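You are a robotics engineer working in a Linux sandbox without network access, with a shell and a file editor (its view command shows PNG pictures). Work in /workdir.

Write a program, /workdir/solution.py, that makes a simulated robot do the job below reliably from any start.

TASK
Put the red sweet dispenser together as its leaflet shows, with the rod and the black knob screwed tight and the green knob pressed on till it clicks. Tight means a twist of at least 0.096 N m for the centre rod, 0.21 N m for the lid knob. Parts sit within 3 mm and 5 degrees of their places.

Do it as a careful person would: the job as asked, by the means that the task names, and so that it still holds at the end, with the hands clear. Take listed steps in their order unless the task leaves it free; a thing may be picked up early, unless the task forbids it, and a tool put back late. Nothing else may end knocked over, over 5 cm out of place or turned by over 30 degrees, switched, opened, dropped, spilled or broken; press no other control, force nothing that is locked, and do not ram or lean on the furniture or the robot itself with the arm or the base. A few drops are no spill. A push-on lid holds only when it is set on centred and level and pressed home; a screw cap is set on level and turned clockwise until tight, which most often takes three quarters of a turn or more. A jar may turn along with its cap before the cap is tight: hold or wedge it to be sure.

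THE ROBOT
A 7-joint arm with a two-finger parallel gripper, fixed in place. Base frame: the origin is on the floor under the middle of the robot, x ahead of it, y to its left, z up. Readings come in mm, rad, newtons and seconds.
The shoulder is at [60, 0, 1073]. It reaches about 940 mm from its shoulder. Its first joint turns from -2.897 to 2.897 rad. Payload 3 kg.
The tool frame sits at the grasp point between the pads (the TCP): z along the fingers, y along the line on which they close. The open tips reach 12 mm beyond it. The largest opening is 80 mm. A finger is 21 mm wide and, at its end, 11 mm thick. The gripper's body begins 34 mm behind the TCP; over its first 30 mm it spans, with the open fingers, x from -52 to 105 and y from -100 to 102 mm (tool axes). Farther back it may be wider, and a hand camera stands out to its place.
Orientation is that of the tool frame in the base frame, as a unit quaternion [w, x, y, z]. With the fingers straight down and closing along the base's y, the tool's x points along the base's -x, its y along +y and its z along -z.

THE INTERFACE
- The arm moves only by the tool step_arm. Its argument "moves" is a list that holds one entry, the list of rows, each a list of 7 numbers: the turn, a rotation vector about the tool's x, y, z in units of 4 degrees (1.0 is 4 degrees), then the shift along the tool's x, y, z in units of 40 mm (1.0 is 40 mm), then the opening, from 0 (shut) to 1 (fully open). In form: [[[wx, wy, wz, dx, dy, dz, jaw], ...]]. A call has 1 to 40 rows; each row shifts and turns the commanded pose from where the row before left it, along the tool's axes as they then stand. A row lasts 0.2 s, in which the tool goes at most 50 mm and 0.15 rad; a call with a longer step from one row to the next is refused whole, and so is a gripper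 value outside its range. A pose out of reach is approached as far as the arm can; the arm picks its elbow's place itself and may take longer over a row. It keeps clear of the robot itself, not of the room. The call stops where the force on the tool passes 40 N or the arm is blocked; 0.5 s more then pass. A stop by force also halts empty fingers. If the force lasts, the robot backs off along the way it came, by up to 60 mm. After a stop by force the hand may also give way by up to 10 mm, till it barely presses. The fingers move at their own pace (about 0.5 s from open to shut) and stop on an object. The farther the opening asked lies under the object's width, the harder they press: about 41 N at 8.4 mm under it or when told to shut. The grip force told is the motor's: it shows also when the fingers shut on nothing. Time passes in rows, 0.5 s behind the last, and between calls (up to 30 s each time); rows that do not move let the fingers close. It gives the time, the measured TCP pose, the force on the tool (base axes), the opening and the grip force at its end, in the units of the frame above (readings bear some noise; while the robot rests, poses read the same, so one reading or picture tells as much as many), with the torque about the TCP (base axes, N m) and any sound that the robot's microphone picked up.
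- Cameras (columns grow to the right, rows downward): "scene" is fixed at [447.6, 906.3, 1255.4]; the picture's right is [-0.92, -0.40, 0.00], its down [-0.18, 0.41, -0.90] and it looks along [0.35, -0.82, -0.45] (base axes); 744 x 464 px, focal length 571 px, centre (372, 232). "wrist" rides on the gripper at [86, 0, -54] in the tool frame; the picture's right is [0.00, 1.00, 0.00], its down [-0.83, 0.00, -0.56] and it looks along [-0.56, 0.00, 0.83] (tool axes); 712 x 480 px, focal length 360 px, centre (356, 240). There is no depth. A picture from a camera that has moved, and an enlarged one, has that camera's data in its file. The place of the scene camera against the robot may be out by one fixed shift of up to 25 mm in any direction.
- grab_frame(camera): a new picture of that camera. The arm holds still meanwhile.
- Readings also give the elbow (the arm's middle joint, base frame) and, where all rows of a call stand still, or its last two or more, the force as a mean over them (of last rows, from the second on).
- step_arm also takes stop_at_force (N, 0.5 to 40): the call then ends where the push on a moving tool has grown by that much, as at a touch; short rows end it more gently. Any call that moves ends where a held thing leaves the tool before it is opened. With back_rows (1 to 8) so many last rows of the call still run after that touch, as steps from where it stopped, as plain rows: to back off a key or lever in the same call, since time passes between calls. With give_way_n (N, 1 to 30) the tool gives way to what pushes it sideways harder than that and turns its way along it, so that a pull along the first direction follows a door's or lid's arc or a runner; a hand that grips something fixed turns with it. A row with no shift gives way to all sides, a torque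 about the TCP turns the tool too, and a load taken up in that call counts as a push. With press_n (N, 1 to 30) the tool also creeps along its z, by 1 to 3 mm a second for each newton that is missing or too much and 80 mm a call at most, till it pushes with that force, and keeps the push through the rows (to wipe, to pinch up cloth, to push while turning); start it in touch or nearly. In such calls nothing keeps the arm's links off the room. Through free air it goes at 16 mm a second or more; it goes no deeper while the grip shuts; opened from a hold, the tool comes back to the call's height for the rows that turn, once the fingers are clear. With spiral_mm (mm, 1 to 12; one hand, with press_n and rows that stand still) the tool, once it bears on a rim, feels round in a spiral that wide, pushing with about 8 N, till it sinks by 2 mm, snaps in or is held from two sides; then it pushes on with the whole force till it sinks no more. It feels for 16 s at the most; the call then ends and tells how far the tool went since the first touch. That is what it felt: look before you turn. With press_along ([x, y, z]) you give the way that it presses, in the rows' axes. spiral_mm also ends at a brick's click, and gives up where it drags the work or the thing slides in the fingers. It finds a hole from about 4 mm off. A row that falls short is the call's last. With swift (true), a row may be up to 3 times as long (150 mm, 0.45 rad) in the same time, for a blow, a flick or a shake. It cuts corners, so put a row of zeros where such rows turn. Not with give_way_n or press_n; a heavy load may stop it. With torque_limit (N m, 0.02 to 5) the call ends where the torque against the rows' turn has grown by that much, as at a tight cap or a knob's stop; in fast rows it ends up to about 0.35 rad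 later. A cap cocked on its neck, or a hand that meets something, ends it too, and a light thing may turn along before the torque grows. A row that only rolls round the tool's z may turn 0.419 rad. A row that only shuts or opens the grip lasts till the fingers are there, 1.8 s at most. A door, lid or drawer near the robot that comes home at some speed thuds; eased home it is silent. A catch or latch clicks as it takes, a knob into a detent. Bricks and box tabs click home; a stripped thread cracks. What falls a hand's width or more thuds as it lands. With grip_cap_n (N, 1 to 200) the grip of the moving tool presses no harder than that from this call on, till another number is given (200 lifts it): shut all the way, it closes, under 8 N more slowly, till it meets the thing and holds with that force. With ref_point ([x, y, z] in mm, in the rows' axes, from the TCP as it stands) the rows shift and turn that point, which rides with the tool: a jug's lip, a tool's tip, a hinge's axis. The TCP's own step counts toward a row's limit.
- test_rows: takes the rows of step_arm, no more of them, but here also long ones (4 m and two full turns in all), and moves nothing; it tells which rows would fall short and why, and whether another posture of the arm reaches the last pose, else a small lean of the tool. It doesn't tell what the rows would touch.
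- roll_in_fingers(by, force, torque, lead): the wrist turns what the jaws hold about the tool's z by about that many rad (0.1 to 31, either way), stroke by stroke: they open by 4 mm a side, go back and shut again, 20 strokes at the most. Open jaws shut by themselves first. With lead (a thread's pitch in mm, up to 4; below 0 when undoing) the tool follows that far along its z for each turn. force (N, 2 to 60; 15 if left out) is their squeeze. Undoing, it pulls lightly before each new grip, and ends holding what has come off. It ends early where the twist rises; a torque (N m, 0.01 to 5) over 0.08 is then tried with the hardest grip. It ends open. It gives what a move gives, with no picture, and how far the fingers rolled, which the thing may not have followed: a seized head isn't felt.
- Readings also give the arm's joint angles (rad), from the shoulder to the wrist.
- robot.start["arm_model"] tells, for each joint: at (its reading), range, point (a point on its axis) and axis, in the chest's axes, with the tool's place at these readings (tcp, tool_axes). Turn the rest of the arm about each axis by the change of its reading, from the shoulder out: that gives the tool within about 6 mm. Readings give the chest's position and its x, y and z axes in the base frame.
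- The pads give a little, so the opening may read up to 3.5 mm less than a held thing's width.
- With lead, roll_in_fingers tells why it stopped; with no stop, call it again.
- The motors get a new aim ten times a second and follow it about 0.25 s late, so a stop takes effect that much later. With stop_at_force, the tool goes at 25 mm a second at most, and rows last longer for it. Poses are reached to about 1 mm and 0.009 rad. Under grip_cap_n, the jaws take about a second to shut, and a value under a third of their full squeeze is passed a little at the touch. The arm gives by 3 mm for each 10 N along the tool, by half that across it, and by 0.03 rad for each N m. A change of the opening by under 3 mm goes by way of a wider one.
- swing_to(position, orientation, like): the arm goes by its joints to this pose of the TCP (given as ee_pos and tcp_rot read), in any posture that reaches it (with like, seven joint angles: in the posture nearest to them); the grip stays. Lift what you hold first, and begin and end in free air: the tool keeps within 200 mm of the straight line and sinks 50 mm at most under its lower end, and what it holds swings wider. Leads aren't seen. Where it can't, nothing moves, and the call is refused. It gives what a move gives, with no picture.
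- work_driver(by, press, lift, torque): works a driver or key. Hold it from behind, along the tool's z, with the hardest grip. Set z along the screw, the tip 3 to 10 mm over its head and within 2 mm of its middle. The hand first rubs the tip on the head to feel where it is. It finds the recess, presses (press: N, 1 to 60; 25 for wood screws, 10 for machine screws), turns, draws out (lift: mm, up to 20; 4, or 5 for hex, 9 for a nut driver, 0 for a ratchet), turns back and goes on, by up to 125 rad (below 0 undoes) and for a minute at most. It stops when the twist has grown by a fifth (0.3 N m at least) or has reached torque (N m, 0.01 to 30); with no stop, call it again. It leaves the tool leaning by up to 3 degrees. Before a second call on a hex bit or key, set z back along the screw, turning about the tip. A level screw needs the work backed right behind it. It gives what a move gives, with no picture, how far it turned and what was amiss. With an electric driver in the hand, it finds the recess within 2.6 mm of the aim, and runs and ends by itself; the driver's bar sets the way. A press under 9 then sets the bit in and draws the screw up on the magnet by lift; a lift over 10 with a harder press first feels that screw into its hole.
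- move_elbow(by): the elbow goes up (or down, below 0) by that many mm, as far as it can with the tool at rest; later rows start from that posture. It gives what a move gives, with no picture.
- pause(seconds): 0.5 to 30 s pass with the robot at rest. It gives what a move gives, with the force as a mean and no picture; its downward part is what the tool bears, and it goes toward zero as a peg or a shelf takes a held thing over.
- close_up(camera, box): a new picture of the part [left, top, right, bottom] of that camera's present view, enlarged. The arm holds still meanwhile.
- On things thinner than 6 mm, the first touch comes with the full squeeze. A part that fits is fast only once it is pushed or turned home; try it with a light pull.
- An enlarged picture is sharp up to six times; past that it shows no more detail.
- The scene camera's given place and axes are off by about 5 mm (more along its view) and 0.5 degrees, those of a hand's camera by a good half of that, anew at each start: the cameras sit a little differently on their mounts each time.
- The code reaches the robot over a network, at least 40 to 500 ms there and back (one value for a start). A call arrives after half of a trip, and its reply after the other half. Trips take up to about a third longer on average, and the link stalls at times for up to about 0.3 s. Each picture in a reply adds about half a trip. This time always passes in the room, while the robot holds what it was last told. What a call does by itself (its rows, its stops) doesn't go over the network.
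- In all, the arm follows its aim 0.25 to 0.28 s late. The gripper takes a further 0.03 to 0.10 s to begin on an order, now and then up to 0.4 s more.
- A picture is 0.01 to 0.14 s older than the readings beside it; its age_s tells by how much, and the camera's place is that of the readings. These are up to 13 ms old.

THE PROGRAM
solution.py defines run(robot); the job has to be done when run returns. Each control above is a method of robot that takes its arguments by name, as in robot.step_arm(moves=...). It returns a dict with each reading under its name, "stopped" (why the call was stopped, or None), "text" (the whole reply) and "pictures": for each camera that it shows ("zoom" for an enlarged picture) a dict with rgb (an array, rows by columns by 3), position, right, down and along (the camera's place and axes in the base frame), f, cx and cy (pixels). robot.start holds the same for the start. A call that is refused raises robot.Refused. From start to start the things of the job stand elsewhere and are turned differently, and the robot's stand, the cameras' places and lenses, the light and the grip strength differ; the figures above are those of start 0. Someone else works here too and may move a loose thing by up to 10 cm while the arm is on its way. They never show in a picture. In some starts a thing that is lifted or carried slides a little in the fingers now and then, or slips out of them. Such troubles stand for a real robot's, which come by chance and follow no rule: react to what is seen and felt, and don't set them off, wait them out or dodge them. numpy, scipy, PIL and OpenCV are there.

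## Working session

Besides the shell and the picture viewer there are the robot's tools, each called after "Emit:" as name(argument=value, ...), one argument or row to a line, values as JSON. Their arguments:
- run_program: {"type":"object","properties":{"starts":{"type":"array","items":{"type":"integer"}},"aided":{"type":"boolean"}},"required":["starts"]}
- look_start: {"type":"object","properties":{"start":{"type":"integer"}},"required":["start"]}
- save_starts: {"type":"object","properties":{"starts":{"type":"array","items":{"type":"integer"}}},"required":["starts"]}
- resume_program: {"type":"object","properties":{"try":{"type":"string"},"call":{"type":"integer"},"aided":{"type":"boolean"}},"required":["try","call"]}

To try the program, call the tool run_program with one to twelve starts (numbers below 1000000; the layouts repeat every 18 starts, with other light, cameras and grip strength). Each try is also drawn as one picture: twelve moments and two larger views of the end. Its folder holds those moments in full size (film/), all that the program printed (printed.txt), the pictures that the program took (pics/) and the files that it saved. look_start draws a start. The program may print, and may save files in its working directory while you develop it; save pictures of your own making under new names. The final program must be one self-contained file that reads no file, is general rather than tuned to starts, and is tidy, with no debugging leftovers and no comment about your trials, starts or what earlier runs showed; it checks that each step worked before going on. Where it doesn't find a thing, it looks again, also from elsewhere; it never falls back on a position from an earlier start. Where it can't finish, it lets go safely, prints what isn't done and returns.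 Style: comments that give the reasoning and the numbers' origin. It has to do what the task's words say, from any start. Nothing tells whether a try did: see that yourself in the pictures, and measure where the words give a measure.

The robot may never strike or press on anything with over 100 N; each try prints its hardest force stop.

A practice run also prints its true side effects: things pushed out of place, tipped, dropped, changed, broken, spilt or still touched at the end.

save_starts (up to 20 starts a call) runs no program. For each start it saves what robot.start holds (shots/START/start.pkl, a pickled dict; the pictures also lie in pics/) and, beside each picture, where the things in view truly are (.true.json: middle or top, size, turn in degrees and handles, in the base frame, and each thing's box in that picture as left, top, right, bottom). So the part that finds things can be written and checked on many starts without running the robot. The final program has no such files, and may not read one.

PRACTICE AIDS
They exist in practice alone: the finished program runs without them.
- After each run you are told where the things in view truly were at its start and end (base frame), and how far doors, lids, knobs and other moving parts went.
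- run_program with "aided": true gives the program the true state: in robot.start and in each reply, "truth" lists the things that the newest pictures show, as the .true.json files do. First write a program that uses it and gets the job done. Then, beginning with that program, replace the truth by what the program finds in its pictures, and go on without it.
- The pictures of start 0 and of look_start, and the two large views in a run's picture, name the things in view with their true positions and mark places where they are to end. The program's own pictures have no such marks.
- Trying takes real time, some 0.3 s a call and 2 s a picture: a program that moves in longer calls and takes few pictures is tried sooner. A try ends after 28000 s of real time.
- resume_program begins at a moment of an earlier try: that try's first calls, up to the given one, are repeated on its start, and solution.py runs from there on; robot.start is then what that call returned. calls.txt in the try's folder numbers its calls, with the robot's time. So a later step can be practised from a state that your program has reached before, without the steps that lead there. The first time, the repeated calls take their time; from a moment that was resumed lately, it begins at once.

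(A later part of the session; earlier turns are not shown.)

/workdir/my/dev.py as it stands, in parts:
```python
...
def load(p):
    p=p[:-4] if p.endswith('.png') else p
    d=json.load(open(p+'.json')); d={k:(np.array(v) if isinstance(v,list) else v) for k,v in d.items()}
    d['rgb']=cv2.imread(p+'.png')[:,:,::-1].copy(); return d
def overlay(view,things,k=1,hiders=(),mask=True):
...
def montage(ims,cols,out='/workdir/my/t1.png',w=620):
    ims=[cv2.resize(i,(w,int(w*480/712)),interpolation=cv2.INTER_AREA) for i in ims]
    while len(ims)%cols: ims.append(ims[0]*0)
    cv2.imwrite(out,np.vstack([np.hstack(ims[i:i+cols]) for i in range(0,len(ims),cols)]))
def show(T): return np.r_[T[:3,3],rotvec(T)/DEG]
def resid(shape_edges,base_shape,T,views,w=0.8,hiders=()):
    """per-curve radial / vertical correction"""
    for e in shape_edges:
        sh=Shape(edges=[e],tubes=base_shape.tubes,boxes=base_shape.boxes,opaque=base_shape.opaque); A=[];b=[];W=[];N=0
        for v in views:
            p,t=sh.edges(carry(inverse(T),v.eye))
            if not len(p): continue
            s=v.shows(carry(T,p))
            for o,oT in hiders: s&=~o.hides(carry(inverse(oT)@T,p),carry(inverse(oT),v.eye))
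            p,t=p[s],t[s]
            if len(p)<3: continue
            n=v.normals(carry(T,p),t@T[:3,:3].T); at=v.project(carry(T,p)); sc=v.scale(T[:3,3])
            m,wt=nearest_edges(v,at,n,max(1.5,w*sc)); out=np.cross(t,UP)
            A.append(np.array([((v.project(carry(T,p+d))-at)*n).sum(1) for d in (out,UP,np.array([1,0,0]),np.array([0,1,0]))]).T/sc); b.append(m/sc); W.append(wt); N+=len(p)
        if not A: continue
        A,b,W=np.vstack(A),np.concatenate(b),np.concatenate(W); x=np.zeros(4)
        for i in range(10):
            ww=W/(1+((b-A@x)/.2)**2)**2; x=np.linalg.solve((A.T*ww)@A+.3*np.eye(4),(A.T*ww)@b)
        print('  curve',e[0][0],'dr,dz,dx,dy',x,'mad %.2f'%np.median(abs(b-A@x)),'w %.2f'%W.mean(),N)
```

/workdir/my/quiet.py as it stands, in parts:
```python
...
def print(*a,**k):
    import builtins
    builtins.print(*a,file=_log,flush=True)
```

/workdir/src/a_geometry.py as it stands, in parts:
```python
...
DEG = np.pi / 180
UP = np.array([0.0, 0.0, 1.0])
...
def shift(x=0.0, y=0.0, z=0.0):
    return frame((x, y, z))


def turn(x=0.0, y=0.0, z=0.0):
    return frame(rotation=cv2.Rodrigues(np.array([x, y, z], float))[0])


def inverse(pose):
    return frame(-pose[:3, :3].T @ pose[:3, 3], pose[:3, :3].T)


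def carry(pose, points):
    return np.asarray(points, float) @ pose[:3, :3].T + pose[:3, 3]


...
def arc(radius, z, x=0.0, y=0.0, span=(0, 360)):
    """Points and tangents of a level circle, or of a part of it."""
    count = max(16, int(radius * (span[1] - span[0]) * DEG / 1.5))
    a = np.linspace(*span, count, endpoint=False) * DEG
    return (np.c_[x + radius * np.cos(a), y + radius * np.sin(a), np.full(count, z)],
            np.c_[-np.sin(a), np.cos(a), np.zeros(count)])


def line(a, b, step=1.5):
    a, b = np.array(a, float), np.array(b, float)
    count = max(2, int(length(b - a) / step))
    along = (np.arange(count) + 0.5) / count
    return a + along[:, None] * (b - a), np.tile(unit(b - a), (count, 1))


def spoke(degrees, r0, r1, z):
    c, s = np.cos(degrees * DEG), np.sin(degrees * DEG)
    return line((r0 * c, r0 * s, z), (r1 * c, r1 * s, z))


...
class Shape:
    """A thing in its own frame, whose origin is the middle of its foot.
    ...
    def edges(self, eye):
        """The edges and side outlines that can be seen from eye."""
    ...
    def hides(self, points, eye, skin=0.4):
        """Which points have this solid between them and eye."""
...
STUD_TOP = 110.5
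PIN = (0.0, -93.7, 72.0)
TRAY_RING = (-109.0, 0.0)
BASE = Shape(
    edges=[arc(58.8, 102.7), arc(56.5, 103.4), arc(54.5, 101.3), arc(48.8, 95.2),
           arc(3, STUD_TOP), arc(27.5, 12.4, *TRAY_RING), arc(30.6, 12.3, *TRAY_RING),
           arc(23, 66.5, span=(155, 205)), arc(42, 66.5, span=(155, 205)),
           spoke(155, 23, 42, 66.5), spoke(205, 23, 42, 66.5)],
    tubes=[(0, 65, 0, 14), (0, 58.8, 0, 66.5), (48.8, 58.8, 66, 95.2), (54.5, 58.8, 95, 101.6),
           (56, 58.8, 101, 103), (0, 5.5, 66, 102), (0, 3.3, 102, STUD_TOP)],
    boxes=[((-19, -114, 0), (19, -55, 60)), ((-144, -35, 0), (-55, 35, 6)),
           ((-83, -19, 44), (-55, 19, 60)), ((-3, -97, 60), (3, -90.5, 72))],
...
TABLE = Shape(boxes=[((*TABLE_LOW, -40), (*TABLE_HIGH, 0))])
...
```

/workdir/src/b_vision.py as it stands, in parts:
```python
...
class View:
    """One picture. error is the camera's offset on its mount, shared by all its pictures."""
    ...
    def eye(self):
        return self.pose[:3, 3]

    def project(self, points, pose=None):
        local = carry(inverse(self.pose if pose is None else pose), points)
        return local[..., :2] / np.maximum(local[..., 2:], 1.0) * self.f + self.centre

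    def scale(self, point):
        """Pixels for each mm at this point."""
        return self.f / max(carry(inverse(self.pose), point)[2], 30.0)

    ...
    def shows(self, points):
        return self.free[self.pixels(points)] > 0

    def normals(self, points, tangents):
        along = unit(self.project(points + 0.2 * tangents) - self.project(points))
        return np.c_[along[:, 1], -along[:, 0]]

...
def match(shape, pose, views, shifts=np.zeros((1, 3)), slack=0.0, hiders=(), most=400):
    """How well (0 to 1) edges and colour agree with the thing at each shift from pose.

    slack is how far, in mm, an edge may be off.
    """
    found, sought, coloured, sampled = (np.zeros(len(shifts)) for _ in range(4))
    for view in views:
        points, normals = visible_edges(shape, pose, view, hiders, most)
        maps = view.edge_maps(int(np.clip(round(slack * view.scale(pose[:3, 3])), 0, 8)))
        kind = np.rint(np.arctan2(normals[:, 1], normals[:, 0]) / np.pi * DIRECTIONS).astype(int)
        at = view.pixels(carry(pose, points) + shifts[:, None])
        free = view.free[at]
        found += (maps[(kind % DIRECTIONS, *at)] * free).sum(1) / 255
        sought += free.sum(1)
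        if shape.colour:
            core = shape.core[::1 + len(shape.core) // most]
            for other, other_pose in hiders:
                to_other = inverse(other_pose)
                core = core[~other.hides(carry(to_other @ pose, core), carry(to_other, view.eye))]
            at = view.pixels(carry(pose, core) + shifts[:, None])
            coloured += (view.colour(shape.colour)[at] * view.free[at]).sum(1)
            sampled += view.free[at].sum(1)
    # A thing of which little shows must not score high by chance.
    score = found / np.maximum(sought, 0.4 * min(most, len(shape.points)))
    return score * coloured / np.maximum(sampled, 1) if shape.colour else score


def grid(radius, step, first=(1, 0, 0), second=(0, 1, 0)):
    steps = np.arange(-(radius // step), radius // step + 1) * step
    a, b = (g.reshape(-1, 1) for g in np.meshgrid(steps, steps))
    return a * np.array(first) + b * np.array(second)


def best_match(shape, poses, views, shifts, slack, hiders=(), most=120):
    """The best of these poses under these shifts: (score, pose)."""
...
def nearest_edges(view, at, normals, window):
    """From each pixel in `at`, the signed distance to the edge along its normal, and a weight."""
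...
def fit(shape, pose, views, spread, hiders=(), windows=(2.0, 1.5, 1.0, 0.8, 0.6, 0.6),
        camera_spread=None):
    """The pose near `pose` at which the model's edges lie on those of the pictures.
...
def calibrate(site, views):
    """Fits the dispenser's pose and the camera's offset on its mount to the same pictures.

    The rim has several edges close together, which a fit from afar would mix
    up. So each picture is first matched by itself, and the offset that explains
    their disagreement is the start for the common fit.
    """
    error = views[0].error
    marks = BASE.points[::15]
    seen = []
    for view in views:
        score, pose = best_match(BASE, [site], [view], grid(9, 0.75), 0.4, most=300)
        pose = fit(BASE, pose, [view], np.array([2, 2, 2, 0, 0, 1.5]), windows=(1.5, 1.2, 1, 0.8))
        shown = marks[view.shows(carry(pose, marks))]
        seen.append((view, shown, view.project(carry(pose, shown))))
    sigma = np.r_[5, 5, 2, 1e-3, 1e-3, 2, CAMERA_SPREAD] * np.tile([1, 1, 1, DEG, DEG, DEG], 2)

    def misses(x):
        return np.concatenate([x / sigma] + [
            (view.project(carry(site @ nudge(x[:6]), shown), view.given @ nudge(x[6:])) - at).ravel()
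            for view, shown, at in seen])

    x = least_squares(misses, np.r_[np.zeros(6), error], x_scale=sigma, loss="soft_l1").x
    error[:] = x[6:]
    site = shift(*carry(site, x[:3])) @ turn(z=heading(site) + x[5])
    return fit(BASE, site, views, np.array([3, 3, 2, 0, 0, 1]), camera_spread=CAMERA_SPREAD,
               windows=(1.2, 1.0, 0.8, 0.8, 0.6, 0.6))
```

Emit:
run_program(
  starts=[9,10,11,12,13,14,15,16,17],
  aided=true,
)

```text
start 9: the program ran to its end; ended at 47 s after 19 calls; force stops 0; side effects: none; picture: runs/011_start9/film.png
truly, at the start (base frame, mm): drive gear middle [535.0, -133.0, 750.0], turned 11.0 degrees; portion wheel middle [463.0, 399.0, 753.0], turned -38.0 degrees; guard plate middle [452.0, 246.0, 747.0], turned -82.0 degrees; dispenser drum middle [762.0, 428.0, 795.0], turned 81.0 degrees; dispenser lid middle [656.0, 283.0, 752.0], turned -93.0 degrees; catch cup middle [433.0, -96.0, 757.0], turned -123.0 degrees; centre rod middle [633.0, -213.0, 816.0], turned -90.0 degrees; lid knob middle [552.0, -231.0, 750.0], turned 24.0 degrees; turning knob middle [706.0, -166.0, 752.0], turned 64.0 degrees; peg board middle [633.0, -155.0, 754.0], turned -90.0 degrees
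truly, at the end (base frame, mm): drive gear middle [535.0, -133.0, 750.0], turned 11.0 degrees; portion wheel middle [463.0, 399.0, 753.0], turned -38.0 degrees; guard plate middle [452.0, 246.0, 747.0], turned -82.0 degrees; dispenser drum middle [762.0, 428.0, 795.0], turned 81.0 degrees; dispenser lid middle [656.0, 283.0, 752.0], turned -93.0 degrees; catch cup middle [433.0, -96.0, 757.0], turned -123.0 degrees; centre rod middle [633.0, -213.0, 816.0], turned -90.0 degrees; lid knob middle [552.0, -231.0, 750.0], turned 24.0 degrees; turning knob middle [706.0, -166.0, 752.0], turned 64.0 degrees; peg board middle [633.0, -155.0, 754.0], turned -90.0 degrees; dispenser base middle [544.0, 81.0, 795.0], turned -90.0 degrees

start 10: the program ran to its end; ended at 39 s after 19 calls; force stops 0; side effects: none; picture: runs/011_start10/film.png
truly, at the start (base frame, mm): drive gear middle [491.0, 299.0, 750.0], turned -52.0 degrees; portion wheel middle [233.0, 724.0, 753.0], turned 160.0 degrees; guard plate middle [253.0, 540.0, 747.0], turned 40.0 degrees; dispenser drum middle [345.0, 834.0, 795.0], turned -37.0 degrees; dispenser lid middle [357.0, 644.0, 752.0], turned -45.0 degrees; catch cup middle [538.0, 194.0, 757.0], turned 55.0 degrees; centre rod middle [667.0, 304.0, 816.0], turned -54.0 degrees; lid knob middle [626.0, 169.0, 750.0], turned -139.0 degrees; turning knob middle [479.0, 148.0, 752.0], turned 113.0 degrees; dispenser base middle [398.0, 442.0, 795.0], turned -45.0 degrees; peg board middle [633.0, 351.0, 754.0], turned -54.0 degrees
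truly, at the end (base frame, mm): drive gear middle [491.0, 299.0, 750.0], turned -52.0 degrees; portion wheel middle [233.0, 724.0, 753.0], turned 160.0 degrees; guard plate middle [253.0, 540.0, 747.0], turned 40.0 degrees; dispenser drum middle [345.0, 834.0, 795.0], turned -37.0 degrees; dispenser lid middle [357.0, 644.0, 752.0], turned -45.0 degrees; catch cup middle [538.0, 194.0, 757.0], turned 55.0 degrees; centre rod middle [667.0, 304.0, 816.0], turned -54.0 degrees; lid knob middle [626.0, 169.0, 750.0], turned -139.0 degrees; turning knob middle [479.0, 148.0, 752.0], turned 113.0 degrees; peg board middle [633.0, 351.0, 754.0], turned -54.0 degrees; dispenser base middle [398.0, 442.0, 795.0], turned -45.0 degrees

start 11: the program ran to its end; ended at 43 s after 19 calls; force stops 0; side effects: none; picture: runs/011_start11/film.png
truly, at the start (base frame, mm): drive gear middle [430.0, 307.0, 750.0], turned 12.0 degrees; portion wheel middle [53.0, 629.0, 753.0], turned 172.0 degrees; guard plate middle [113.0, 494.0, 747.0], turned -25.0 degrees; dispenser drum middle [152.0, 732.0, 795.0], turned -40.0 degrees; dispenser lid middle [275.0, 641.0, 752.0], turned -46.0 degrees; catch cup middle [503.0, 111.0, 757.0], turned -44.0 degrees; centre rod middle [664.0, 357.0, 816.0], turned -20.0 degrees; lid knob middle [464.0, 515.0, 750.0], turned -117.0 degrees; turning knob middle [518.0, 474.0, 752.0], turned -63.0 degrees; dispenser base middle [327.0, 442.0, 795.0], turned -45.0 degrees; peg board middle [610.0, 377.0, 754.0], turned -20.0 degrees
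truly, at the end (base frame, mm): drive gear middle [430.0, 307.0, 750.0], turned 12.0 degrees; portion wheel middle [53.0, 629.0, 753.0], turned 172.0 degrees; guard plate middle [113.0, 494.0, 747.0], turned -25.0 degrees; dispenser drum middle [152.0, 732.0, 795.0], turned -40.0 degrees; dispenser lid middle [275.0, 641.0, 752.0], turned -46.0 degrees; catch cup middle [503.0, 111.0, 757.0], turned -44.0 degrees; centre rod middle [664.0, 357.0, 816.0], turned -20.0 degrees; lid knob middle [464.0, 515.0, 750.0], turned -117.0 degrees; turning knob middle [518.0, 474.0, 752.0], turned -63.0 degrees; dispenser base middle [327.0, 442.0, 795.0], turned -45.0 degrees; peg board middle [610.0, 377.0, 754.0], turned -20.0 degrees

start 12: the program ran to its end; ended at 39 s after 19 calls; force stops 0; side effects: none; picture: runs/011_start12/film.png
truly, at the start (base frame, mm): drive gear middle [488.0, 376.0, 750.0], turned 56.0 degrees; portion wheel middle [46.0, 669.0, 753.0], turned 125.0 degrees; guard plate middle [160.0, 568.0, 747.0], turned -163.0 degrees; dispenser drum middle [186.0, 822.0, 795.0], turned -56.0 degrees; dispenser lid middle [282.0, 719.0, 752.0], turned -44.0 degrees; catch cup middle [543.0, 283.0, 757.0], turned 149.0 degrees; centre rod middle [635.0, 385.0, 816.0], turned -41.0 degrees; lid knob middle [470.0, 202.0, 750.0], turned -96.0 degrees; turning knob middle [240.0, 377.0, 752.0], turned -117.0 degrees; dispenser base middle [327.0, 513.0, 795.0], turned -45.0 degrees; dispenser leaflet middle [564.0, 684.0, 873.0], turned -44.0 degrees; peg board middle [591.0, 423.0, 754.0], turned -41.0 degrees
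truly, at the end (base frame, mm): drive gear middle [488.0, 376.0, 750.0], turned 56.0 degrees; portion wheel middle [46.0, 669.0, 753.0], turned 125.0 degrees; guard plate middle [160.0, 568.0, 747.0], turned -163.0 degrees; dispenser drum middle [186.0, 822.0, 795.0], turned -56.0 degrees; dispenser lid middle [282.0, 719.0, 752.0], turned -44.0 degrees; catch cup middle [543.0, 283.0, 757.0], turned 149.0 degrees; centre rod middle [635.0, 385.0, 816.0], turned -41.0 degrees; lid knob middle [470.0, 202.0, 750.0], turned -96.0 degrees; turning knob middle [240.0, 377.0, 752.0], turned -117.0 degrees; peg board middle [591.0, 423.0, 754.0], turned -41.0 degrees; dispenser base middle [327.0, 513.0, 795.0], turned -45.0 degrees

start 13: the program ran to its end; ended at 39 s after 19 calls; force stops 0; side effects: none; picture: runs/011_start13/film.png
truly, at the start (base frame, mm): drive gear middle [461.0, 367.0, 750.0], turned -135.0 degrees; portion wheel middle [104.0, 682.0, 753.0], turned -121.0 degrees; guard plate middle [215.0, 623.0, 747.0], turned -40.0 degrees; dispenser drum middle [233.0, 853.0, 795.0], turned 144.0 degrees; dispenser lid middle [300.0, 708.0, 752.0], turned -41.0 degrees; catch cup middle [530.0, 160.0, 757.0], turned 15.0 degrees; centre rod middle [654.0, 309.0, 816.0], turned -55.0 degrees; lid knob middle [635.0, 417.0, 750.0], turned -180.0 degrees; turning knob middle [307.0, 386.0, 752.0], turned -142.0 degrees; peg board middle [620.0, 357.0, 754.0], turned -55.0 degrees; dispenser base middle [398.0, 513.0, 795.0], turned -45.0 degrees
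truly, at the end (base frame, mm): drive gear middle [461.0, 367.0, 750.0], turned -135.0 degrees; portion wheel middle [104.0, 682.0, 753.0], turned -121.0 degrees; guard plate middle [215.0, 623.0, 747.0], turned -40.0 degrees; dispenser drum middle [233.0, 853.0, 795.0], turned 144.0 degrees; dispenser lid middle [300.0, 708.0, 752.0], turned -41.0 degrees; catch cup middle [530.0, 160.0, 757.0], turned 15.0 degrees; centre rod middle [654.0, 309.0, 816.0], turned -55.0 degrees; lid knob middle [635.0, 417.0, 750.0], turned -180.0 degrees; turning knob middle [307.0, 386.0, 752.0], turned -142.0 degrees; peg board middle [620.0, 357.0, 754.0], turned -55.0 degrees; dispenser base middle [398.0, 513.0, 795.0], turned -45.0 degrees

start 14: the program ran to its end; ended at 45 s after 19 calls; force stops 0; side effects: none; picture: runs/011_start14/film.png
truly, at the start (base frame, mm): drive gear middle [600.0, -141.0, 750.0], turned 33.0 degrees; portion wheel middle [571.0, 358.0, 753.0], turned -177.0 degrees; guard plate middle [609.0, 202.0, 747.0], turned 60.0 degrees; dispenser drum middle [808.0, 353.0, 795.0], turned 101.0 degrees; dispenser lid middle [763.0, 200.0, 752.0], turned -86.0 degrees; catch cup middle [649.0, -246.0, 757.0], turned -103.0 degrees; centre rod middle [743.0, -288.0, 816.0], turned -85.0 degrees; lid knob middle [793.0, 77.0, 750.0], turned 47.0 degrees; turning knob middle [824.0, -230.0, 752.0], turned 71.0 degrees
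truly, at the end (base frame, mm): drive gear middle [600.0, -141.0, 750.0], turned 33.0 degrees; portion wheel middle [571.0, 358.0, 753.0], turned -177.0 degrees; guard plate middle [609.0, 202.0, 747.0], turned 60.0 degrees; dispenser drum middle [808.0, 353.0, 795.0], turned 101.0 degrees; dispenser lid middle [763.0, 200.0, 752.0], turned -86.0 degrees; catch cup middle [649.0, -246.0, 757.0], turned -103.0 degrees; centre rod middle [743.0, -288.0, 816.0], turned -85.0 degrees; lid knob middle [793.0, 77.0, 750.0], turned 47.0 degrees; turning knob middle [824.0, -230.0, 752.0], turned 71.0 degrees; peg board middle [738.0, -230.0, 754.0], turned -85.0 degrees; dispenser base middle [644.0, 31.0, 795.0], turned -90.0 degrees

start 15: the program ran to its end; ended at 41 s after 19 calls; force stops 0; side effects: none; picture: runs/011_start15/film.png
truly, at the start (base frame, mm): drive gear middle [405.0, 225.0, 750.0], turned 107.0 degrees; portion wheel middle [-15.0, 694.0, 753.0], turned -39.0 degrees; guard plate middle [118.0, 607.0, 747.0], turned 112.0 degrees; dispenser drum middle [88.0, 808.0, 795.0], turned 154.0 degrees; dispenser lid middle [206.0, 715.0, 752.0], turned -51.0 degrees; catch cup middle [290.0, 303.0, 757.0], turned 57.0 degrees; centre rod middle [533.0, 369.0, 816.0], turned -59.0 degrees; lid knob middle [555.0, 336.0, 756.0], turned -45.0 degrees; turning knob middle [465.0, 495.0, 764.0], turned 148.0 degrees; dispenser base middle [257.0, 513.0, 795.0], turned -45.0 degrees
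truly, at the end (base frame, mm): drive gear middle [405.0, 225.0, 750.0], turned 107.0 degrees; portion wheel middle [-15.0, 694.0, 753.0], turned -39.0 degrees; guard plate middle [118.0, 607.0, 747.0], turned 112.0 degrees; dispenser drum middle [88.0, 808.0, 795.0], turned 154.0 degrees; dispenser lid middle [206.0, 715.0, 752.0], turned -51.0 degrees; catch cup middle [290.0, 303.0, 757.0], turned 57.0 degrees; centre rod middle [533.0, 369.0, 816.0], turned -59.0 degrees; lid knob middle [555.0, 336.0, 756.0], turned -45.0 degrees; turning knob middle [465.0, 495.0, 764.0], turned 148.0 degrees; peg board middle [503.0, 419.0, 754.0], turned -59.0 degrees; dispenser base middle [257.0, 513.0, 795.0], turned -45.0 degrees

start 16: the program ran to its end; ended at 39 s after 19 calls; force stops 0; side effects: none; picture: runs/011_start16/film.png
truly, at the start (base frame, mm): drive gear middle [438.0, 429.0, 750.0], turned -28.0 degrees; portion wheel middle [-27.0, 757.0, 753.0], turned -70.0 degrees; guard plate middle [149.0, 630.0, 747.0], turned -159.0 degrees; dispenser drum middle [122.0, 817.0, 795.0], turned -34.0 degrees; dispenser lid middle [251.0, 750.0, 752.0], turned -45.0 degrees; catch cup middle [484.0, 336.0, 757.0], turned -28.0 degrees; centre rod middle [578.0, 459.0, 816.0], turned -45.0 degrees; lid knob middle [564.0, 412.0, 756.0], turned 58.0 degrees; turning knob middle [301.0, 329.0, 752.0], turned -63.0 degrees; dispenser base middle [292.0, 548.0, 795.0], turned -45.0 degrees
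truly, at the end (base frame, mm): drive gear middle [438.0, 429.0, 750.0], turned -28.0 degrees; portion wheel middle [-27.0, 757.0, 753.0], turned -70.0 degrees; guard plate middle [149.0, 630.0, 747.0], turned -159.0 degrees; dispenser drum middle [122.0, 817.0, 795.0], turned -34.0 degrees; dispenser lid middle [251.0, 750.0, 752.0], turned -45.0 degrees; catch cup middle [484.0, 336.0, 757.0], turned -28.0 degrees; centre rod middle [578.0, 459.0, 816.0], turned -45.0 degrees; lid knob middle [564.0, 412.0, 756.0], turned 58.0 degrees; turning knob middle [301.0, 329.0, 752.0], turned -63.0 degrees; dispenser base middle [292.0, 548.0, 795.0], turned -45.0 degrees; peg board middle [537.0, 500.0, 754.0], turned -45.0 degrees

start 17: the program ran to its end; ended at 41 s after 19 calls; force stops 0; side effects: none; picture: runs/011_start17/film.png
truly, at the start (base frame, mm): drive gear middle [213.0, -408.0, 750.0], turned 102.0 degrees; portion wheel middle [713.0, 46.0, 753.0], turned 48.0 degrees; guard plate middle [624.0, -28.0, 747.0], turned -63.0 degrees; dispenser drum middle [807.0, -95.0, 795.0], turned 63.0 degrees; dispenser lid middle [715.0, -216.0, 752.0], turned -135.0 degrees; catch cup middle [417.0, -512.0, 757.0], turned 67.0 degrees; centre rod middle [283.0, -514.0, 816.0], turned -125.0 degrees; lid knob middle [396.0, -181.0, 750.0], turned -26.0 degrees; turning knob middle [344.0, -582.0, 752.0], turned 56.0 degrees; dispenser base middle [513.0, -257.0, 795.0], turned -135.0 degrees; peg board middle [317.0, -466.0, 754.0], turned -125.0 degrees; dispenser leaflet middle [736.0, -450.0, 873.0], turned -136.0 degrees
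truly, at the end (base frame, mm): drive gear middle [213.0, -408.0, 750.0], turned 102.0 degrees; portion wheel middle [713.0, 46.0, 753.0], turned 48.0 degrees; guard plate middle [624.0, -28.0, 747.0], turned -63.0 degrees; dispenser drum middle [807.0, -95.0, 795.0], turned 63.0 degrees; dispenser lid middle [715.0, -216.0, 752.0], turned -135.0 degrees; catch cup middle [417.0, -512.0, 757.0], turned 67.0 degrees; centre rod middle [283.0, -514.0, 816.0], turned -125.0 degrees; lid knob middle [396.0, -181.0, 750.0], turned -26.0 degrees; turning knob middle [344.0, -582.0, 752.0], turned 56.0 degrees; peg board middle [317.0, -466.0, 754.0], turned -125.0 degrees; dispenser base middle [513.0, -257.0, 795.0], turned -135.0 degrees
```

```bash
cd /workdir; cat >> my/dev.py <<'E'
_B={0:(694,81,-90),2:(363,477,-45),9:(544,81,-90),14:(644,31,-90)}
_P={0:(838,-143,-83),1:(699,-182,-77),2:(620,339,-46),3:(437,-602,-134),4:(742,157,-48),5:(551,454,-53),6:(605,397,-42),7:(634,397,-44),8:(552,294,-45),9:(633,-155,-90),10:(633,351,-54),11:(610,377,-20),12:(591,423,-41),13:(620,357,-55),14:(738,-230,-85),15:(503,419,-59),16:(537,500,-45),17:(317,-466,-125)}
def truth(i):
    t={}
    for f in glob.glob(f'/workdir/shots/{i}/pics/*.true.json'):
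        for x in json.load(open(f))['things']: t[x['name']]=x
    b=_B.get(i) or (*t['dispenser base']['centre'][:2],t['dispenser base']['yaw'])
    out={'site':shift(b[0],b[1],740)@turn(z=(b[2]+90)*DEG)@shift(39.5,23.5),'peg board':shift(*_P[i][:2],740)@turn(z=_P[i][2]*DEG)}
    for n,x in t.items():
        if n not in('dispenser base','peg board'):
            T=shift(*x['centre'][:2],x['foot_top_z'][0])@turn(z=(x['yaw']+90)*DEG)
            out[n]=T@shift(12) if n=='guard plate' else T
    return out
def stage1(i,err):
    d='/workdir/runs/%s_start%d/'%('010' if i<9 else '011',i)
    F=sorted(glob.glob(d+'pics/*_wrist.png'))[1:]
    return [View(load(f),err,80) for f in F]
E
cat > my/t5.py <<'E'
exec(open('/workdir/my/dev.py').read())
c=np.load('runs/010_start5/cal.npy'); site=c[:16].reshape(4,4); err=c[16:]
V=stage1(5,err)
extra=Shape(edges=[line((-19,-60,60),(-19,-114,60)),line((19,-60,60),(19,-114,60)),line((-19,-114,60),(19,-114,60)),line((-144,-35,6),(-144,35,6)),line((-144,-35,6),(-60,-35,6)),line((-144,35,6),(-60,35,6)),arc(65,0),arc(65,14),arc(2.5,72,0,-93.7)],tubes=BASE.tubes,boxes=BASE.boxes)
montage([overlay(v,[(BASE,site),(extra,site)],k=2) for v in V[1:6]]+[overlay(V[6],[(TABLE,site)])],2,w=900)
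E
python3 my/t5.py
```

```text
(no output)
```

View /workdir/my/t1.png

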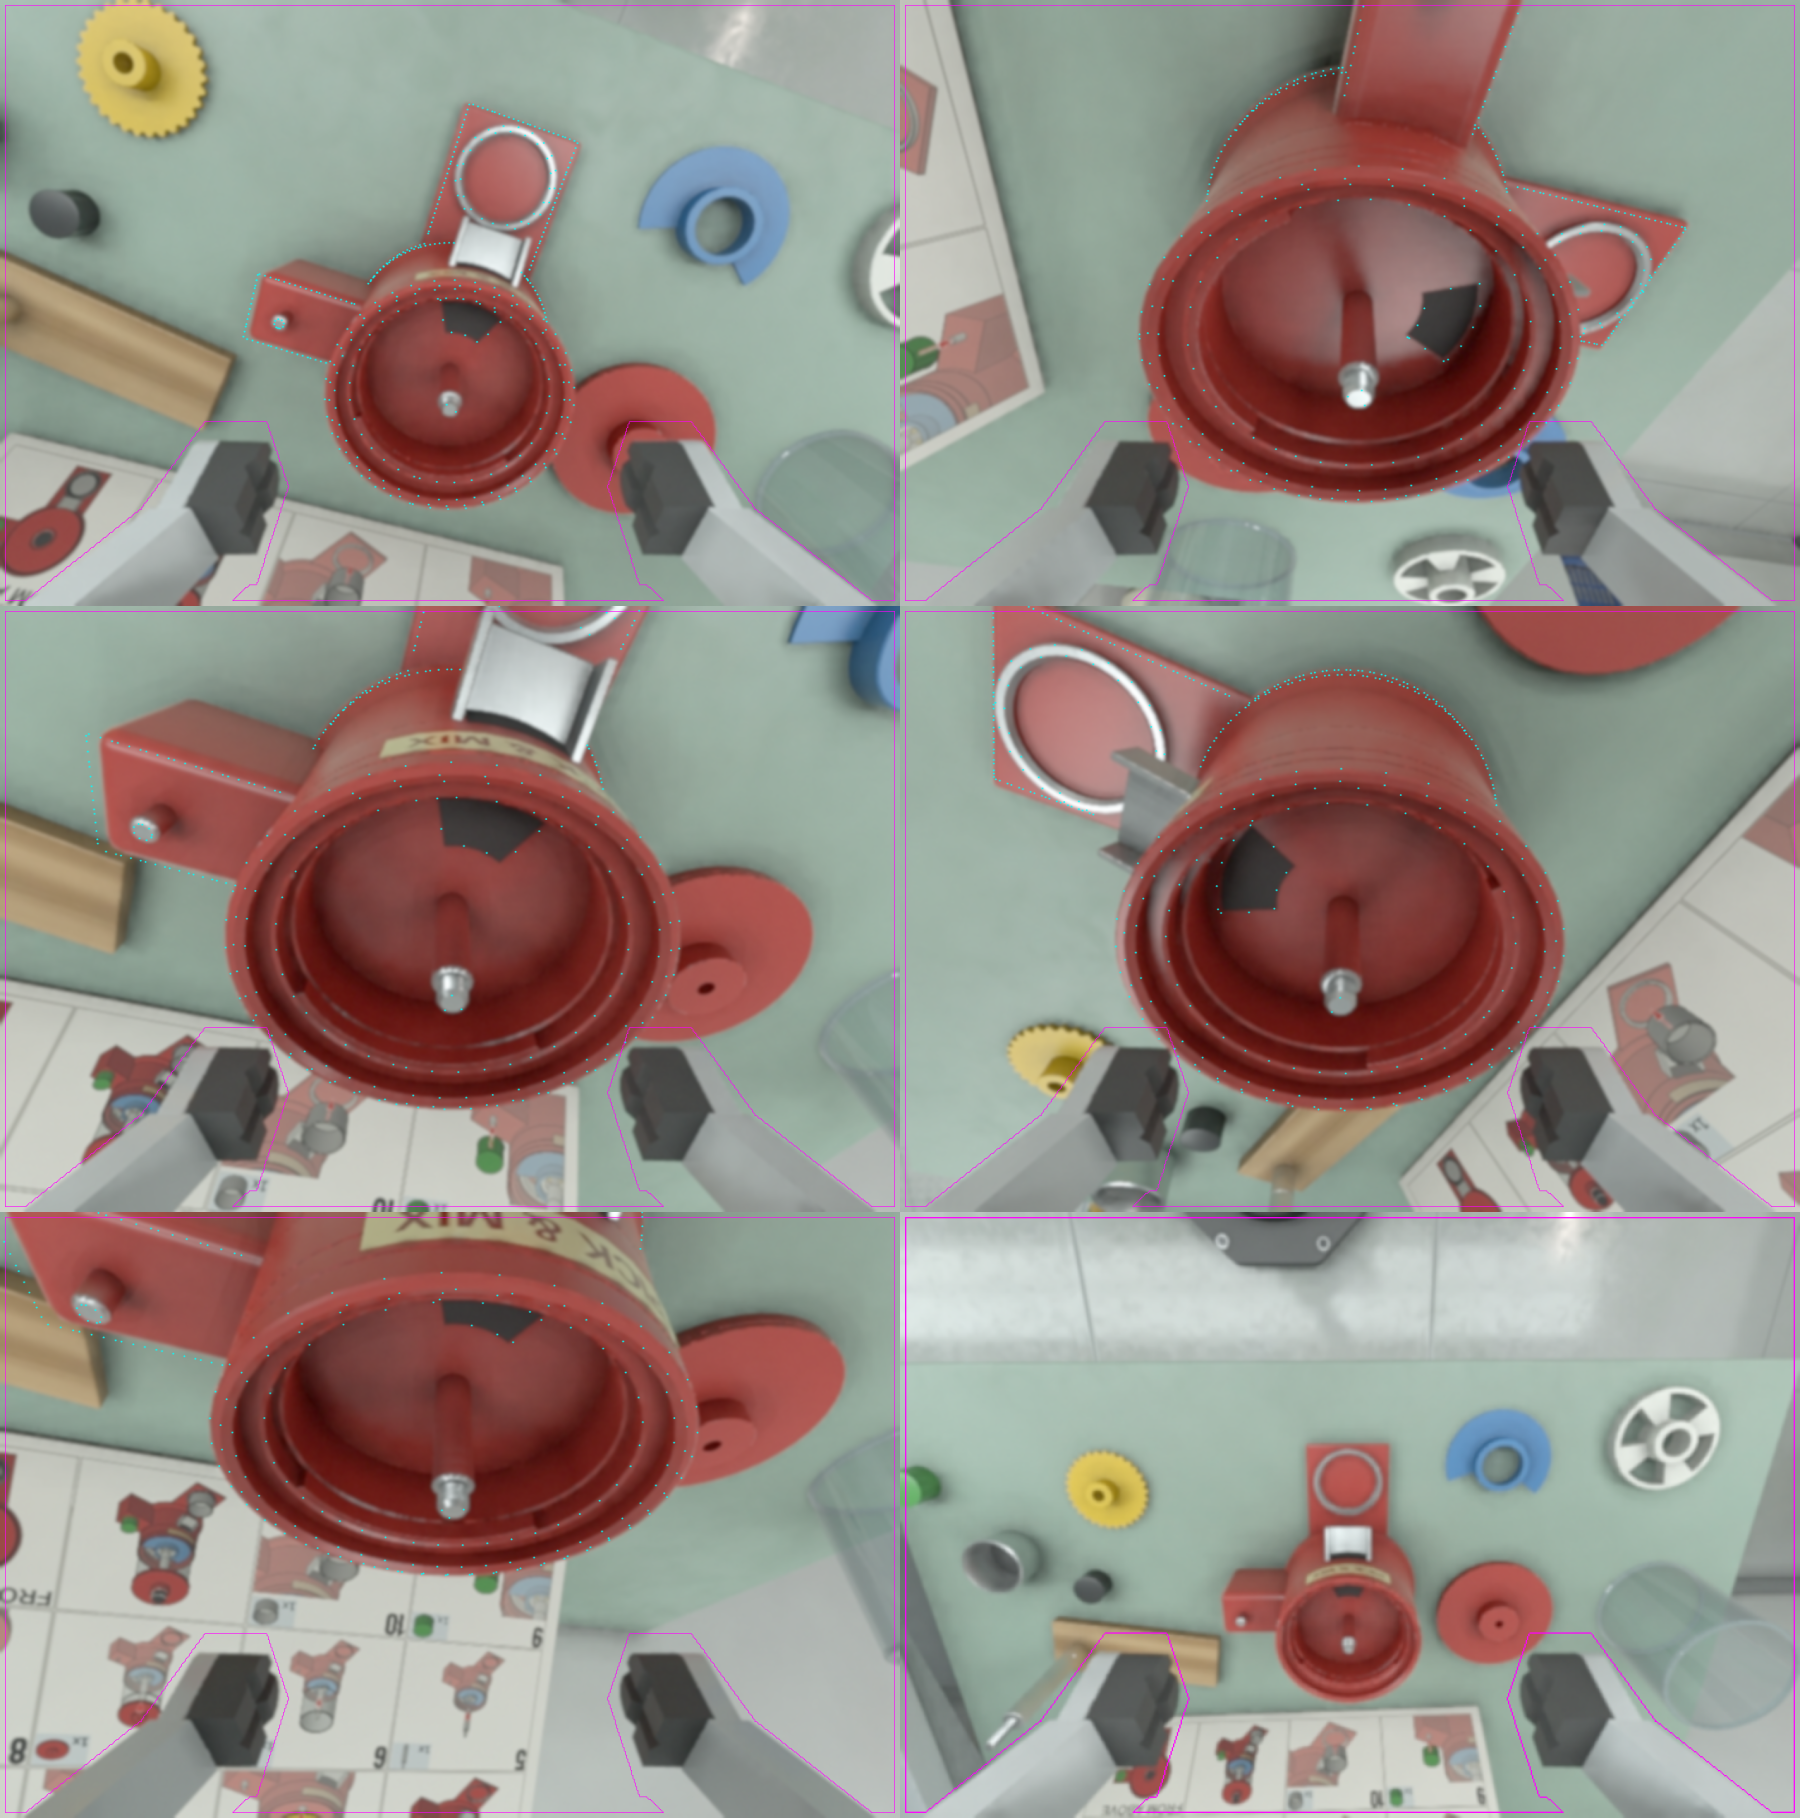

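```bash
cd /workdir; python3 - <<'E'
s=open('src/b_vision.py').read()
old=s[s.index("    for view in views:\n        score, pose = best_match(BASE"):s.index("        shown = marks")]
new='''    for view in views:
        poses = [site @ shift(z=z) @ turn(z=yaw * DEG) for z in range(-6, 7, 2) for yaw in (-2, 0, 2)]
        _, pose = best_match(BASE, poses, [view], grid(8, 1), 0.5, most=200)
        pose = fit(BASE, pose, [view], np.array([2, 2, 2, 0, 0, 1.5]), windows=(1.5, 1.2, 1, 0.8))
'''
s=s.replace(old,new)
open('src/b_vision.py','w').write(s)
s=open('src/a_geometry.py').read()
s=s.replace("spoke(155, 23, 42, 66.5), spoke(205, 23, 42, 66.5)],","""spoke(155, 23, 42, 66.5), spoke(205, 23, 42, 66.5), arc(2.6, PIN[2], *PIN[:2]),
           line((-70, -36.7, 5), (-145, -36.7, 5)), line((-70, 36.7, 5), (-145, 36.7, 5)),
           line((-145.7, -36, 5), (-145.7, 36, 5))],""")
s=s.replace("((-19, -114, 0), (19, -55, 60)), ((-144, -35, 0), (-55, 35, 6))","((-19, -112, 0), (19, -55, 60)), ((-146, -37, 0), (-55, 37, 5))")
open('src/a_geometry.py','w').write(s)
E
cat > my/t6.py <<'E'
exec(open('/workdir/my/dev.py').read())
import time,pickle
out={}
for i in range(18):
    err=np.zeros(6); V=stage1(i,err); t=truth(i); t0=time.time()
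    site=fit(BASE,t['site']@shift(3,-2)@turn(z=.03),V[:1],np.array([4,4,0,0,0,4]),windows=(4,3,2,2))
    s,site=best_match(BASE,[site@turn(z=k*DEG) for k in range(-8,9,2)],V[1:2],grid(15,1.5),1)
    site=calibrate(site,V[1:6])
    print(i,show(inverse(t['site'])@site)[[0,1,2,5]],err[:3],err[3:]/DEG,np.array([match(BASE,site,[v],slack=.5)[0] for v in V[1:6]]),round(time.time()-t0,1))
    out[i]=(site,err.copy())
pickle.dump(out,open('my/cals.pkl','wb'))
E
python3 my/t6.py
```

```text
0 [-1.17  1.02 -0.13 -0.06] [ 3.53 -1.69 -5.52] [-0.15 -0.07  0.05] [0.86 0.8  0.84 0.8  0.86] 3.0
1 [-0.1   0.09 -0.02 -0.13] [-1.71 -0.   -1.3 ] [ 0.21 -0.15 -0.08] [0.86 0.8  0.83 0.81 0.88] 2.6
2 [-0.41  1.56  0.09  0.05] [ 1.   -1.05 -0.93] [ 0.17  0.1  -0.18] [0.88 0.76 0.85 0.83 0.88] 2.6
3 [-0.92  1.42  0.03  0.1 ] [-1.41 -0.55  0.74] [-0.01  0.13 -0.37] [0.86 0.8  0.85 0.8  0.89] 2.5
4 [0.66 0.28 0.04 0.1 ] [ 0.15 -1.24 -5.74] [ 0.18  0.27 -0.23] [0.86 0.86 0.86 0.78 0.85] 2.7
5 [ 0.04  0.58 -0.47 -0.16] [ 0.52 -1.67 -0.5 ] [-0.04 -0.12  0.05] [0.87 0.75 0.87 0.83 0.88] 2.9
6 [-0.19 -0.2   0.56  0.08] [-1.65 -2.18  0.85] [ 0.13  0.32 -0.11] [0.9  0.77 0.89 0.86 0.89] 3.0
7 [-0.21 -0.31 -0.32  0.08] [-0.85  2.26 -0.67] [ 0.21 -0.14 -0.  ] [0.88 0.79 0.87 0.85 0.88] 2.9
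8 [-0.26  0.79 -0.06  0.06] [0.86 1.55 1.09] [-0.11  0.27  0.01] [0.88 0.81 0.86 0.84 0.89] 2.6
9 [-0.41 -0.14  0.5   0.2 ] [-1.43 -0.02 -0.47] [-0.19  0.13  0.15] [0.88 0.78 0.85 0.84 0.89] 3.4
10 [-0.28 -0.45  0.23 -0.24] [-0.16  2.76 -3.42] [ 0.2  -0.32  0.24] [0.86 0.78 0.85 0.83 0.87] 2.7
11 [ 0.6  -0.15 -0.1  -0.2 ] [-0.02 -1.43  2.32] [-0.15  0.03 -0.06] [0.88 0.77 0.86 0.85 0.88] 3.1
12 [ 0.08 -0.05  0.43 -0.63] [-3.68  1.43  0.69] [-0.03 -0.1   0.38] [0.86 0.75 0.85 0.85 0.88] 3.7
13 [-0.12 -0.78 -0.28 -0.03] [ 0.5  -3.18  0.64] [-0.15 -0.3  -0.04] [0.85 0.77 0.87 0.83 0.88] 3.0
14 [-1.47  0.76  0.18  0.07] [ 0.64 -2.66 -3.2 ] [-0.02  0.09  0.08] [0.85 0.79 0.84 0.78 0.86] 2.9
15 [-0.89 -0.57 -0.17 -0.02] [-2.07 -1.27 -1.79] [-0.02  0.1  -0.09] [0.88 0.73 0.88 0.88 0.89] 3.1
16 [-0.92  0.93  0.33  0.02] [-0.88  3.31 -0.24] [-0.03 -0.12  0.04] [0.88 0.76 0.88 0.88 0.88] 2.5
17 [-1.38  0.96  0.17  0.19] [3.77 1.32 2.12] [ 0.03  0.11 -0.21] [0.89 0.77 0.86 0.84 0.86] 2.6
```

```bash
cd /workdir; cat >> my/dev.py <<'E'
def resid2(curves,solid,items,w=0.8,dof=(1,1,0,0)):
    """items: (pose, view, hiders); per-curve correction over all of them"""
    for e in curves:
        sh=Shape(edges=[e],tubes=solid.tubes,boxes=solid.boxes,opaque=solid.opaque); A=[];b=[];W=[]
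        for T,v,hiders in items:
            p,t=sh.edges(carry(inverse(T),v.eye))
            if not len(p): continue
            s=v.shows(carry(T,p))
            for o,oT in hiders: s&=~o.hides(carry(inverse(oT)@T,p),carry(inverse(oT),v.eye))
            p,t=p[s],t[s]
            if len(p)<3: continue
            n=v.normals(carry(T,p),t@T[:3,:3].T); at=v.project(carry(T,p)); sc=v.scale(T[:3,3])
            m,wt=nearest_edges(v,at,n,max(1.5,w*sc)); out=np.cross(t,UP)
            A.append(np.array([((v.project(carry(T,p+d))-at)*n).sum(1) for d in (out,UP,np.array([1,0,0]),np.array([0,1,0]))]).T/sc*dof); b.append(m/sc); W.append(wt)
        if not A: continue
        A,b,W=np.vstack(A),np.concatenate(b),np.concatenate(W); x=np.zeros(4)
        for i in range(10):
            ww=W/(1+((b-A@x)/.25)**2)**2; x=np.linalg.solve((A.T*ww)@A+.3*np.eye(4),(A.T*ww)@b)
        print('  curve',e[0][0],'dr,dz,dx,dy',x,'mad %.2f'%np.median(abs(b-A@x)),'w %.2f'%W.mean(),len(W))
E
cat > my/t7.py <<'E'
exec(open('/workdir/my/dev.py').read())
import pickle
C=pickle.load(open('my/cals.pkl','rb')); items=[]
for i in range(18):
    site,err=C[i]; items+=[(site,v,()) for v in stage1(i,err)[1:7]]
resid2([arc(58.8, 102.7), arc(56.5, 103.4), arc(54.5, 101.3), arc(48.8, 95.2),arc(3, STUD_TOP),arc(23, 66.5, span=(155, 205)), arc(42, 66.5, span=(155, 205)),spoke(155, 23, 42, 66.5), spoke(205, 23, 42, 66.5),line((-70, -36.7, 5), (-145, -36.7, 5)), line((-70, 36.7, 5), (-145, 36.7, 5)),line((-145.7, -36, 5), (-145.7, 36, 5)),line((-18.5,-65,59),(-18.5,-108,59)),line((18.5,-65,59),(18.5,-108,59)),line((-15,-111,59),(15,-111,59)),arc(65,12),arc(46,87.5)],BASE,items,1.0)
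resid2([arc(27.5, 12.4, *TRAY_RING), arc(30.6, 12.3, *TRAY_RING),arc(2.6, PIN[2], *PIN[:2]),arc(3, STUD_TOP)],BASE,items,1.0,(1,1,1,1))
E
python3 my/t7.py
```

```text
  curve [ 58.8   0.  102.7] dr,dz,dx,dy [-0.01  0.05  0.    0.  ] mad 0.20 w 0.97 25761
  curve [ 56.5   0.  103.4] dr,dz,dx,dy [0.01 0.01 0.   0.  ] mad 0.35 w 0.84 24964
  curve [ 54.5   0.  101.3] dr,dz,dx,dy [-0.01  0.    0.    0.  ] mad 0.14 w 0.97 24535
  curve [48.8  0.  95.2] dr,dz,dx,dy [-0.02 -0.79  0.    0.  ] mad 0.22 w 0.95 22032
  curve [  3.    0.  110.5] dr,dz,dx,dy [0.04 0.01 0.   0.  ] mad 0.17 w 0.96 1728
  curve [-20.85   9.72  66.5 ] dr,dz,dx,dy [-0.85 -0.84  0.    0.  ] mad 0.20 w 0.77 1728
  curve [-38.06  17.75  66.5 ] dr,dz,dx,dy [-0.31  0.4   0.    0.  ] mad 0.51 w 0.81 1316
  curve [-21.56  10.05  66.5 ] dr,dz,dx,dy [-0.12 -0.99  0.    0.  ] mad 0.11 w 0.99 1125
  curve [-21.56 -10.05  66.5 ] dr,dz,dx,dy [ 0.1  -0.91  0.    0.  ] mad 0.12 w 0.99 1066
  curve [-70.75 -36.7    5.  ] dr,dz,dx,dy [-0.53  1.43  0.    0.  ] mad 0.67 w 0.81 3272
  curve [-70.75  36.7    5.  ] dr,dz,dx,dy [0.17 0.55 0.   0.  ] mad 0.76 w 0.91 3090
  curve [-145.7   -35.25    5.  ] dr,dz,dx,dy [1.24 0.31 0.   0.  ] mad 0.28 w 0.69 3403
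  curve [65.  0. 12.] dr,dz,dx,dy [ 0.68 -0.99  0.    0.  ] mad 0.19 w 0.86 7744
  curve [46.   0.  87.5] dr,dz,dx,dy [0.2  0.38 0.   0.  ] mad 0.37 w 0.96 19399
  curve [-81.5   0.   12.4] dr,dz,dx,dy [ 0.06  0.09  0.08 -0.  ] mad 0.18 w 0.97 7278
  curve [-78.4   0.   12.3] dr,dz,dx,dy [-0.03 -0.12  0.02 -0.01] mad 0.18 w 0.99 7717
  curve [  2.6 -93.7  72. ] dr,dz,dx,dy [ 0.23 -0.73  0.51 -0.31] mad 0.41 w 0.95 1177
  curve [  3.    0.  110.5] dr,dz,dx,dy [0.04 0.01 0.   0.  ] mad 0.17 w 0.96 1728
```

```bash
cd /workdir; cat > my/t7.py <<'E'
exec(open('/workdir/my/dev.py').read())
import pickle
C=pickle.load(open('my/cals.pkl','rb')); items=[]
for i in range(18):
    site,err=C[i]; items+=[(site,v,()) for v in stage1(i,err)[1:7]]
S=Shape(tubes=BASE.tubes,boxes=[((-18.5, -110.5, 0), (18.5, -55, 59)), ((-146.5, -37, 0), (-55, 37, 6)),((-83, -19, 44), (-55, 19, 60))])
for z in (6,0):
  resid2([line((-70, -37, z), (-145, -37, z)), line((-70, 37, z), (-145, 37, z)),line((-146.5, -36, z), (-146.5, 36, z))],S,items,1.5)
resid2([line((-18.5,-65,59),(-18.5,-108,59)),line((18.5,-65,59),(18.5,-108,59)),line((-15,-110.5,59),(15,-110.5,59)),arc(22.2,65.6,span=(155,205)),arc(41,65.6,span=(155,205)),arc(43,65.6,span=(155,205))],S,items,1.5)
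resid2([arc(3.0, 71.5, 0,-94),arc(3.9, 70.5, 0,-94),arc(4, 68, 0,-94)],S,items,1.0,(1,1,1,1))
ims=[]
for T,v,_ in items[0:60:5]:
    c=v.project(carry(T,[0,-94,68])); k=v.scale(carry(T,[0,-94,68])); h=int(14*k)
    if v.shows(carry(T,[[0,-94,68]]))[0]:
        im=overlay(v,[(Shape(edges=[arc(3,71.5,0,-94),arc(4,60,0,-94)]),T)],k=6,mask=False); x,y=(c*6).astype(int); h*=6
        im=im[max(0,y-h):y+h,max(0,x-int(h*1.48)):x+int(h*1.48)]; ims.append(im)
montage(ims[:8],4,w=400)
E
python3 my/t7.py
```

```text
  curve [-70.75 -37.     6.  ] dr,dz,dx,dy [-0.37  1.1   0.    0.  ] mad 0.40 w 0.97 3276
  curve [-70.75  37.     6.  ] dr,dz,dx,dy [-0.09 -0.28  0.    0.  ] mad 0.75 w 1.00 3109
  curve [-146.5   -35.25    6.  ] dr,dz,dx,dy [-0.55 -0.37  0.    0.  ] mad 1.84 w 0.45 3400
  curve [-70.75 -37.     0.  ] dr,dz,dx,dy [-0.36  1.72  0.    0.  ] mad 0.30 w 0.95 1624
  curve [-70.75  37.     0.  ] dr,dz,dx,dy [0.14 0.82 0.   0.  ] mad 0.21 w 0.99 987
  curve [-146.5   -35.25    0.  ] dr,dz,dx,dy [-1.53 -0.28  0.    0.  ] mad 0.48 w 0.86 864
  curve [-18.5  -65.77  59.  ] dr,dz,dx,dy [ 0.03 -0.92  0.    0.  ] mad 0.52 w 0.97 2187
  curve [ 18.5  -65.77  59.  ] dr,dz,dx,dy [-0.82 -2.13  0.    0.  ] mad 0.20 w 0.92 2011
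  curve [ -14.25 -110.5    59.  ] dr,dz,dx,dy [ 1.96 -2.12  0.    0.  ] mad 0.22 w 0.97 1412
  curve [  3.  -94.   71.5] dr,dz,dx,dy [ 0.21 -0.27  0.03 -0.03] mad 0.40 w 0.97 1175
  curve [  3.9 -94.   70.5] dr,dz,dx,dy [-0.17  0.29 -0.02  0.29] mad 0.27 w 0.98 1175
  curve [  4. -94.  68.] dr,dz,dx,dy [ 0.14 -0.29  0.39 -0.17] mad 0.88 w 0.73 1175
```

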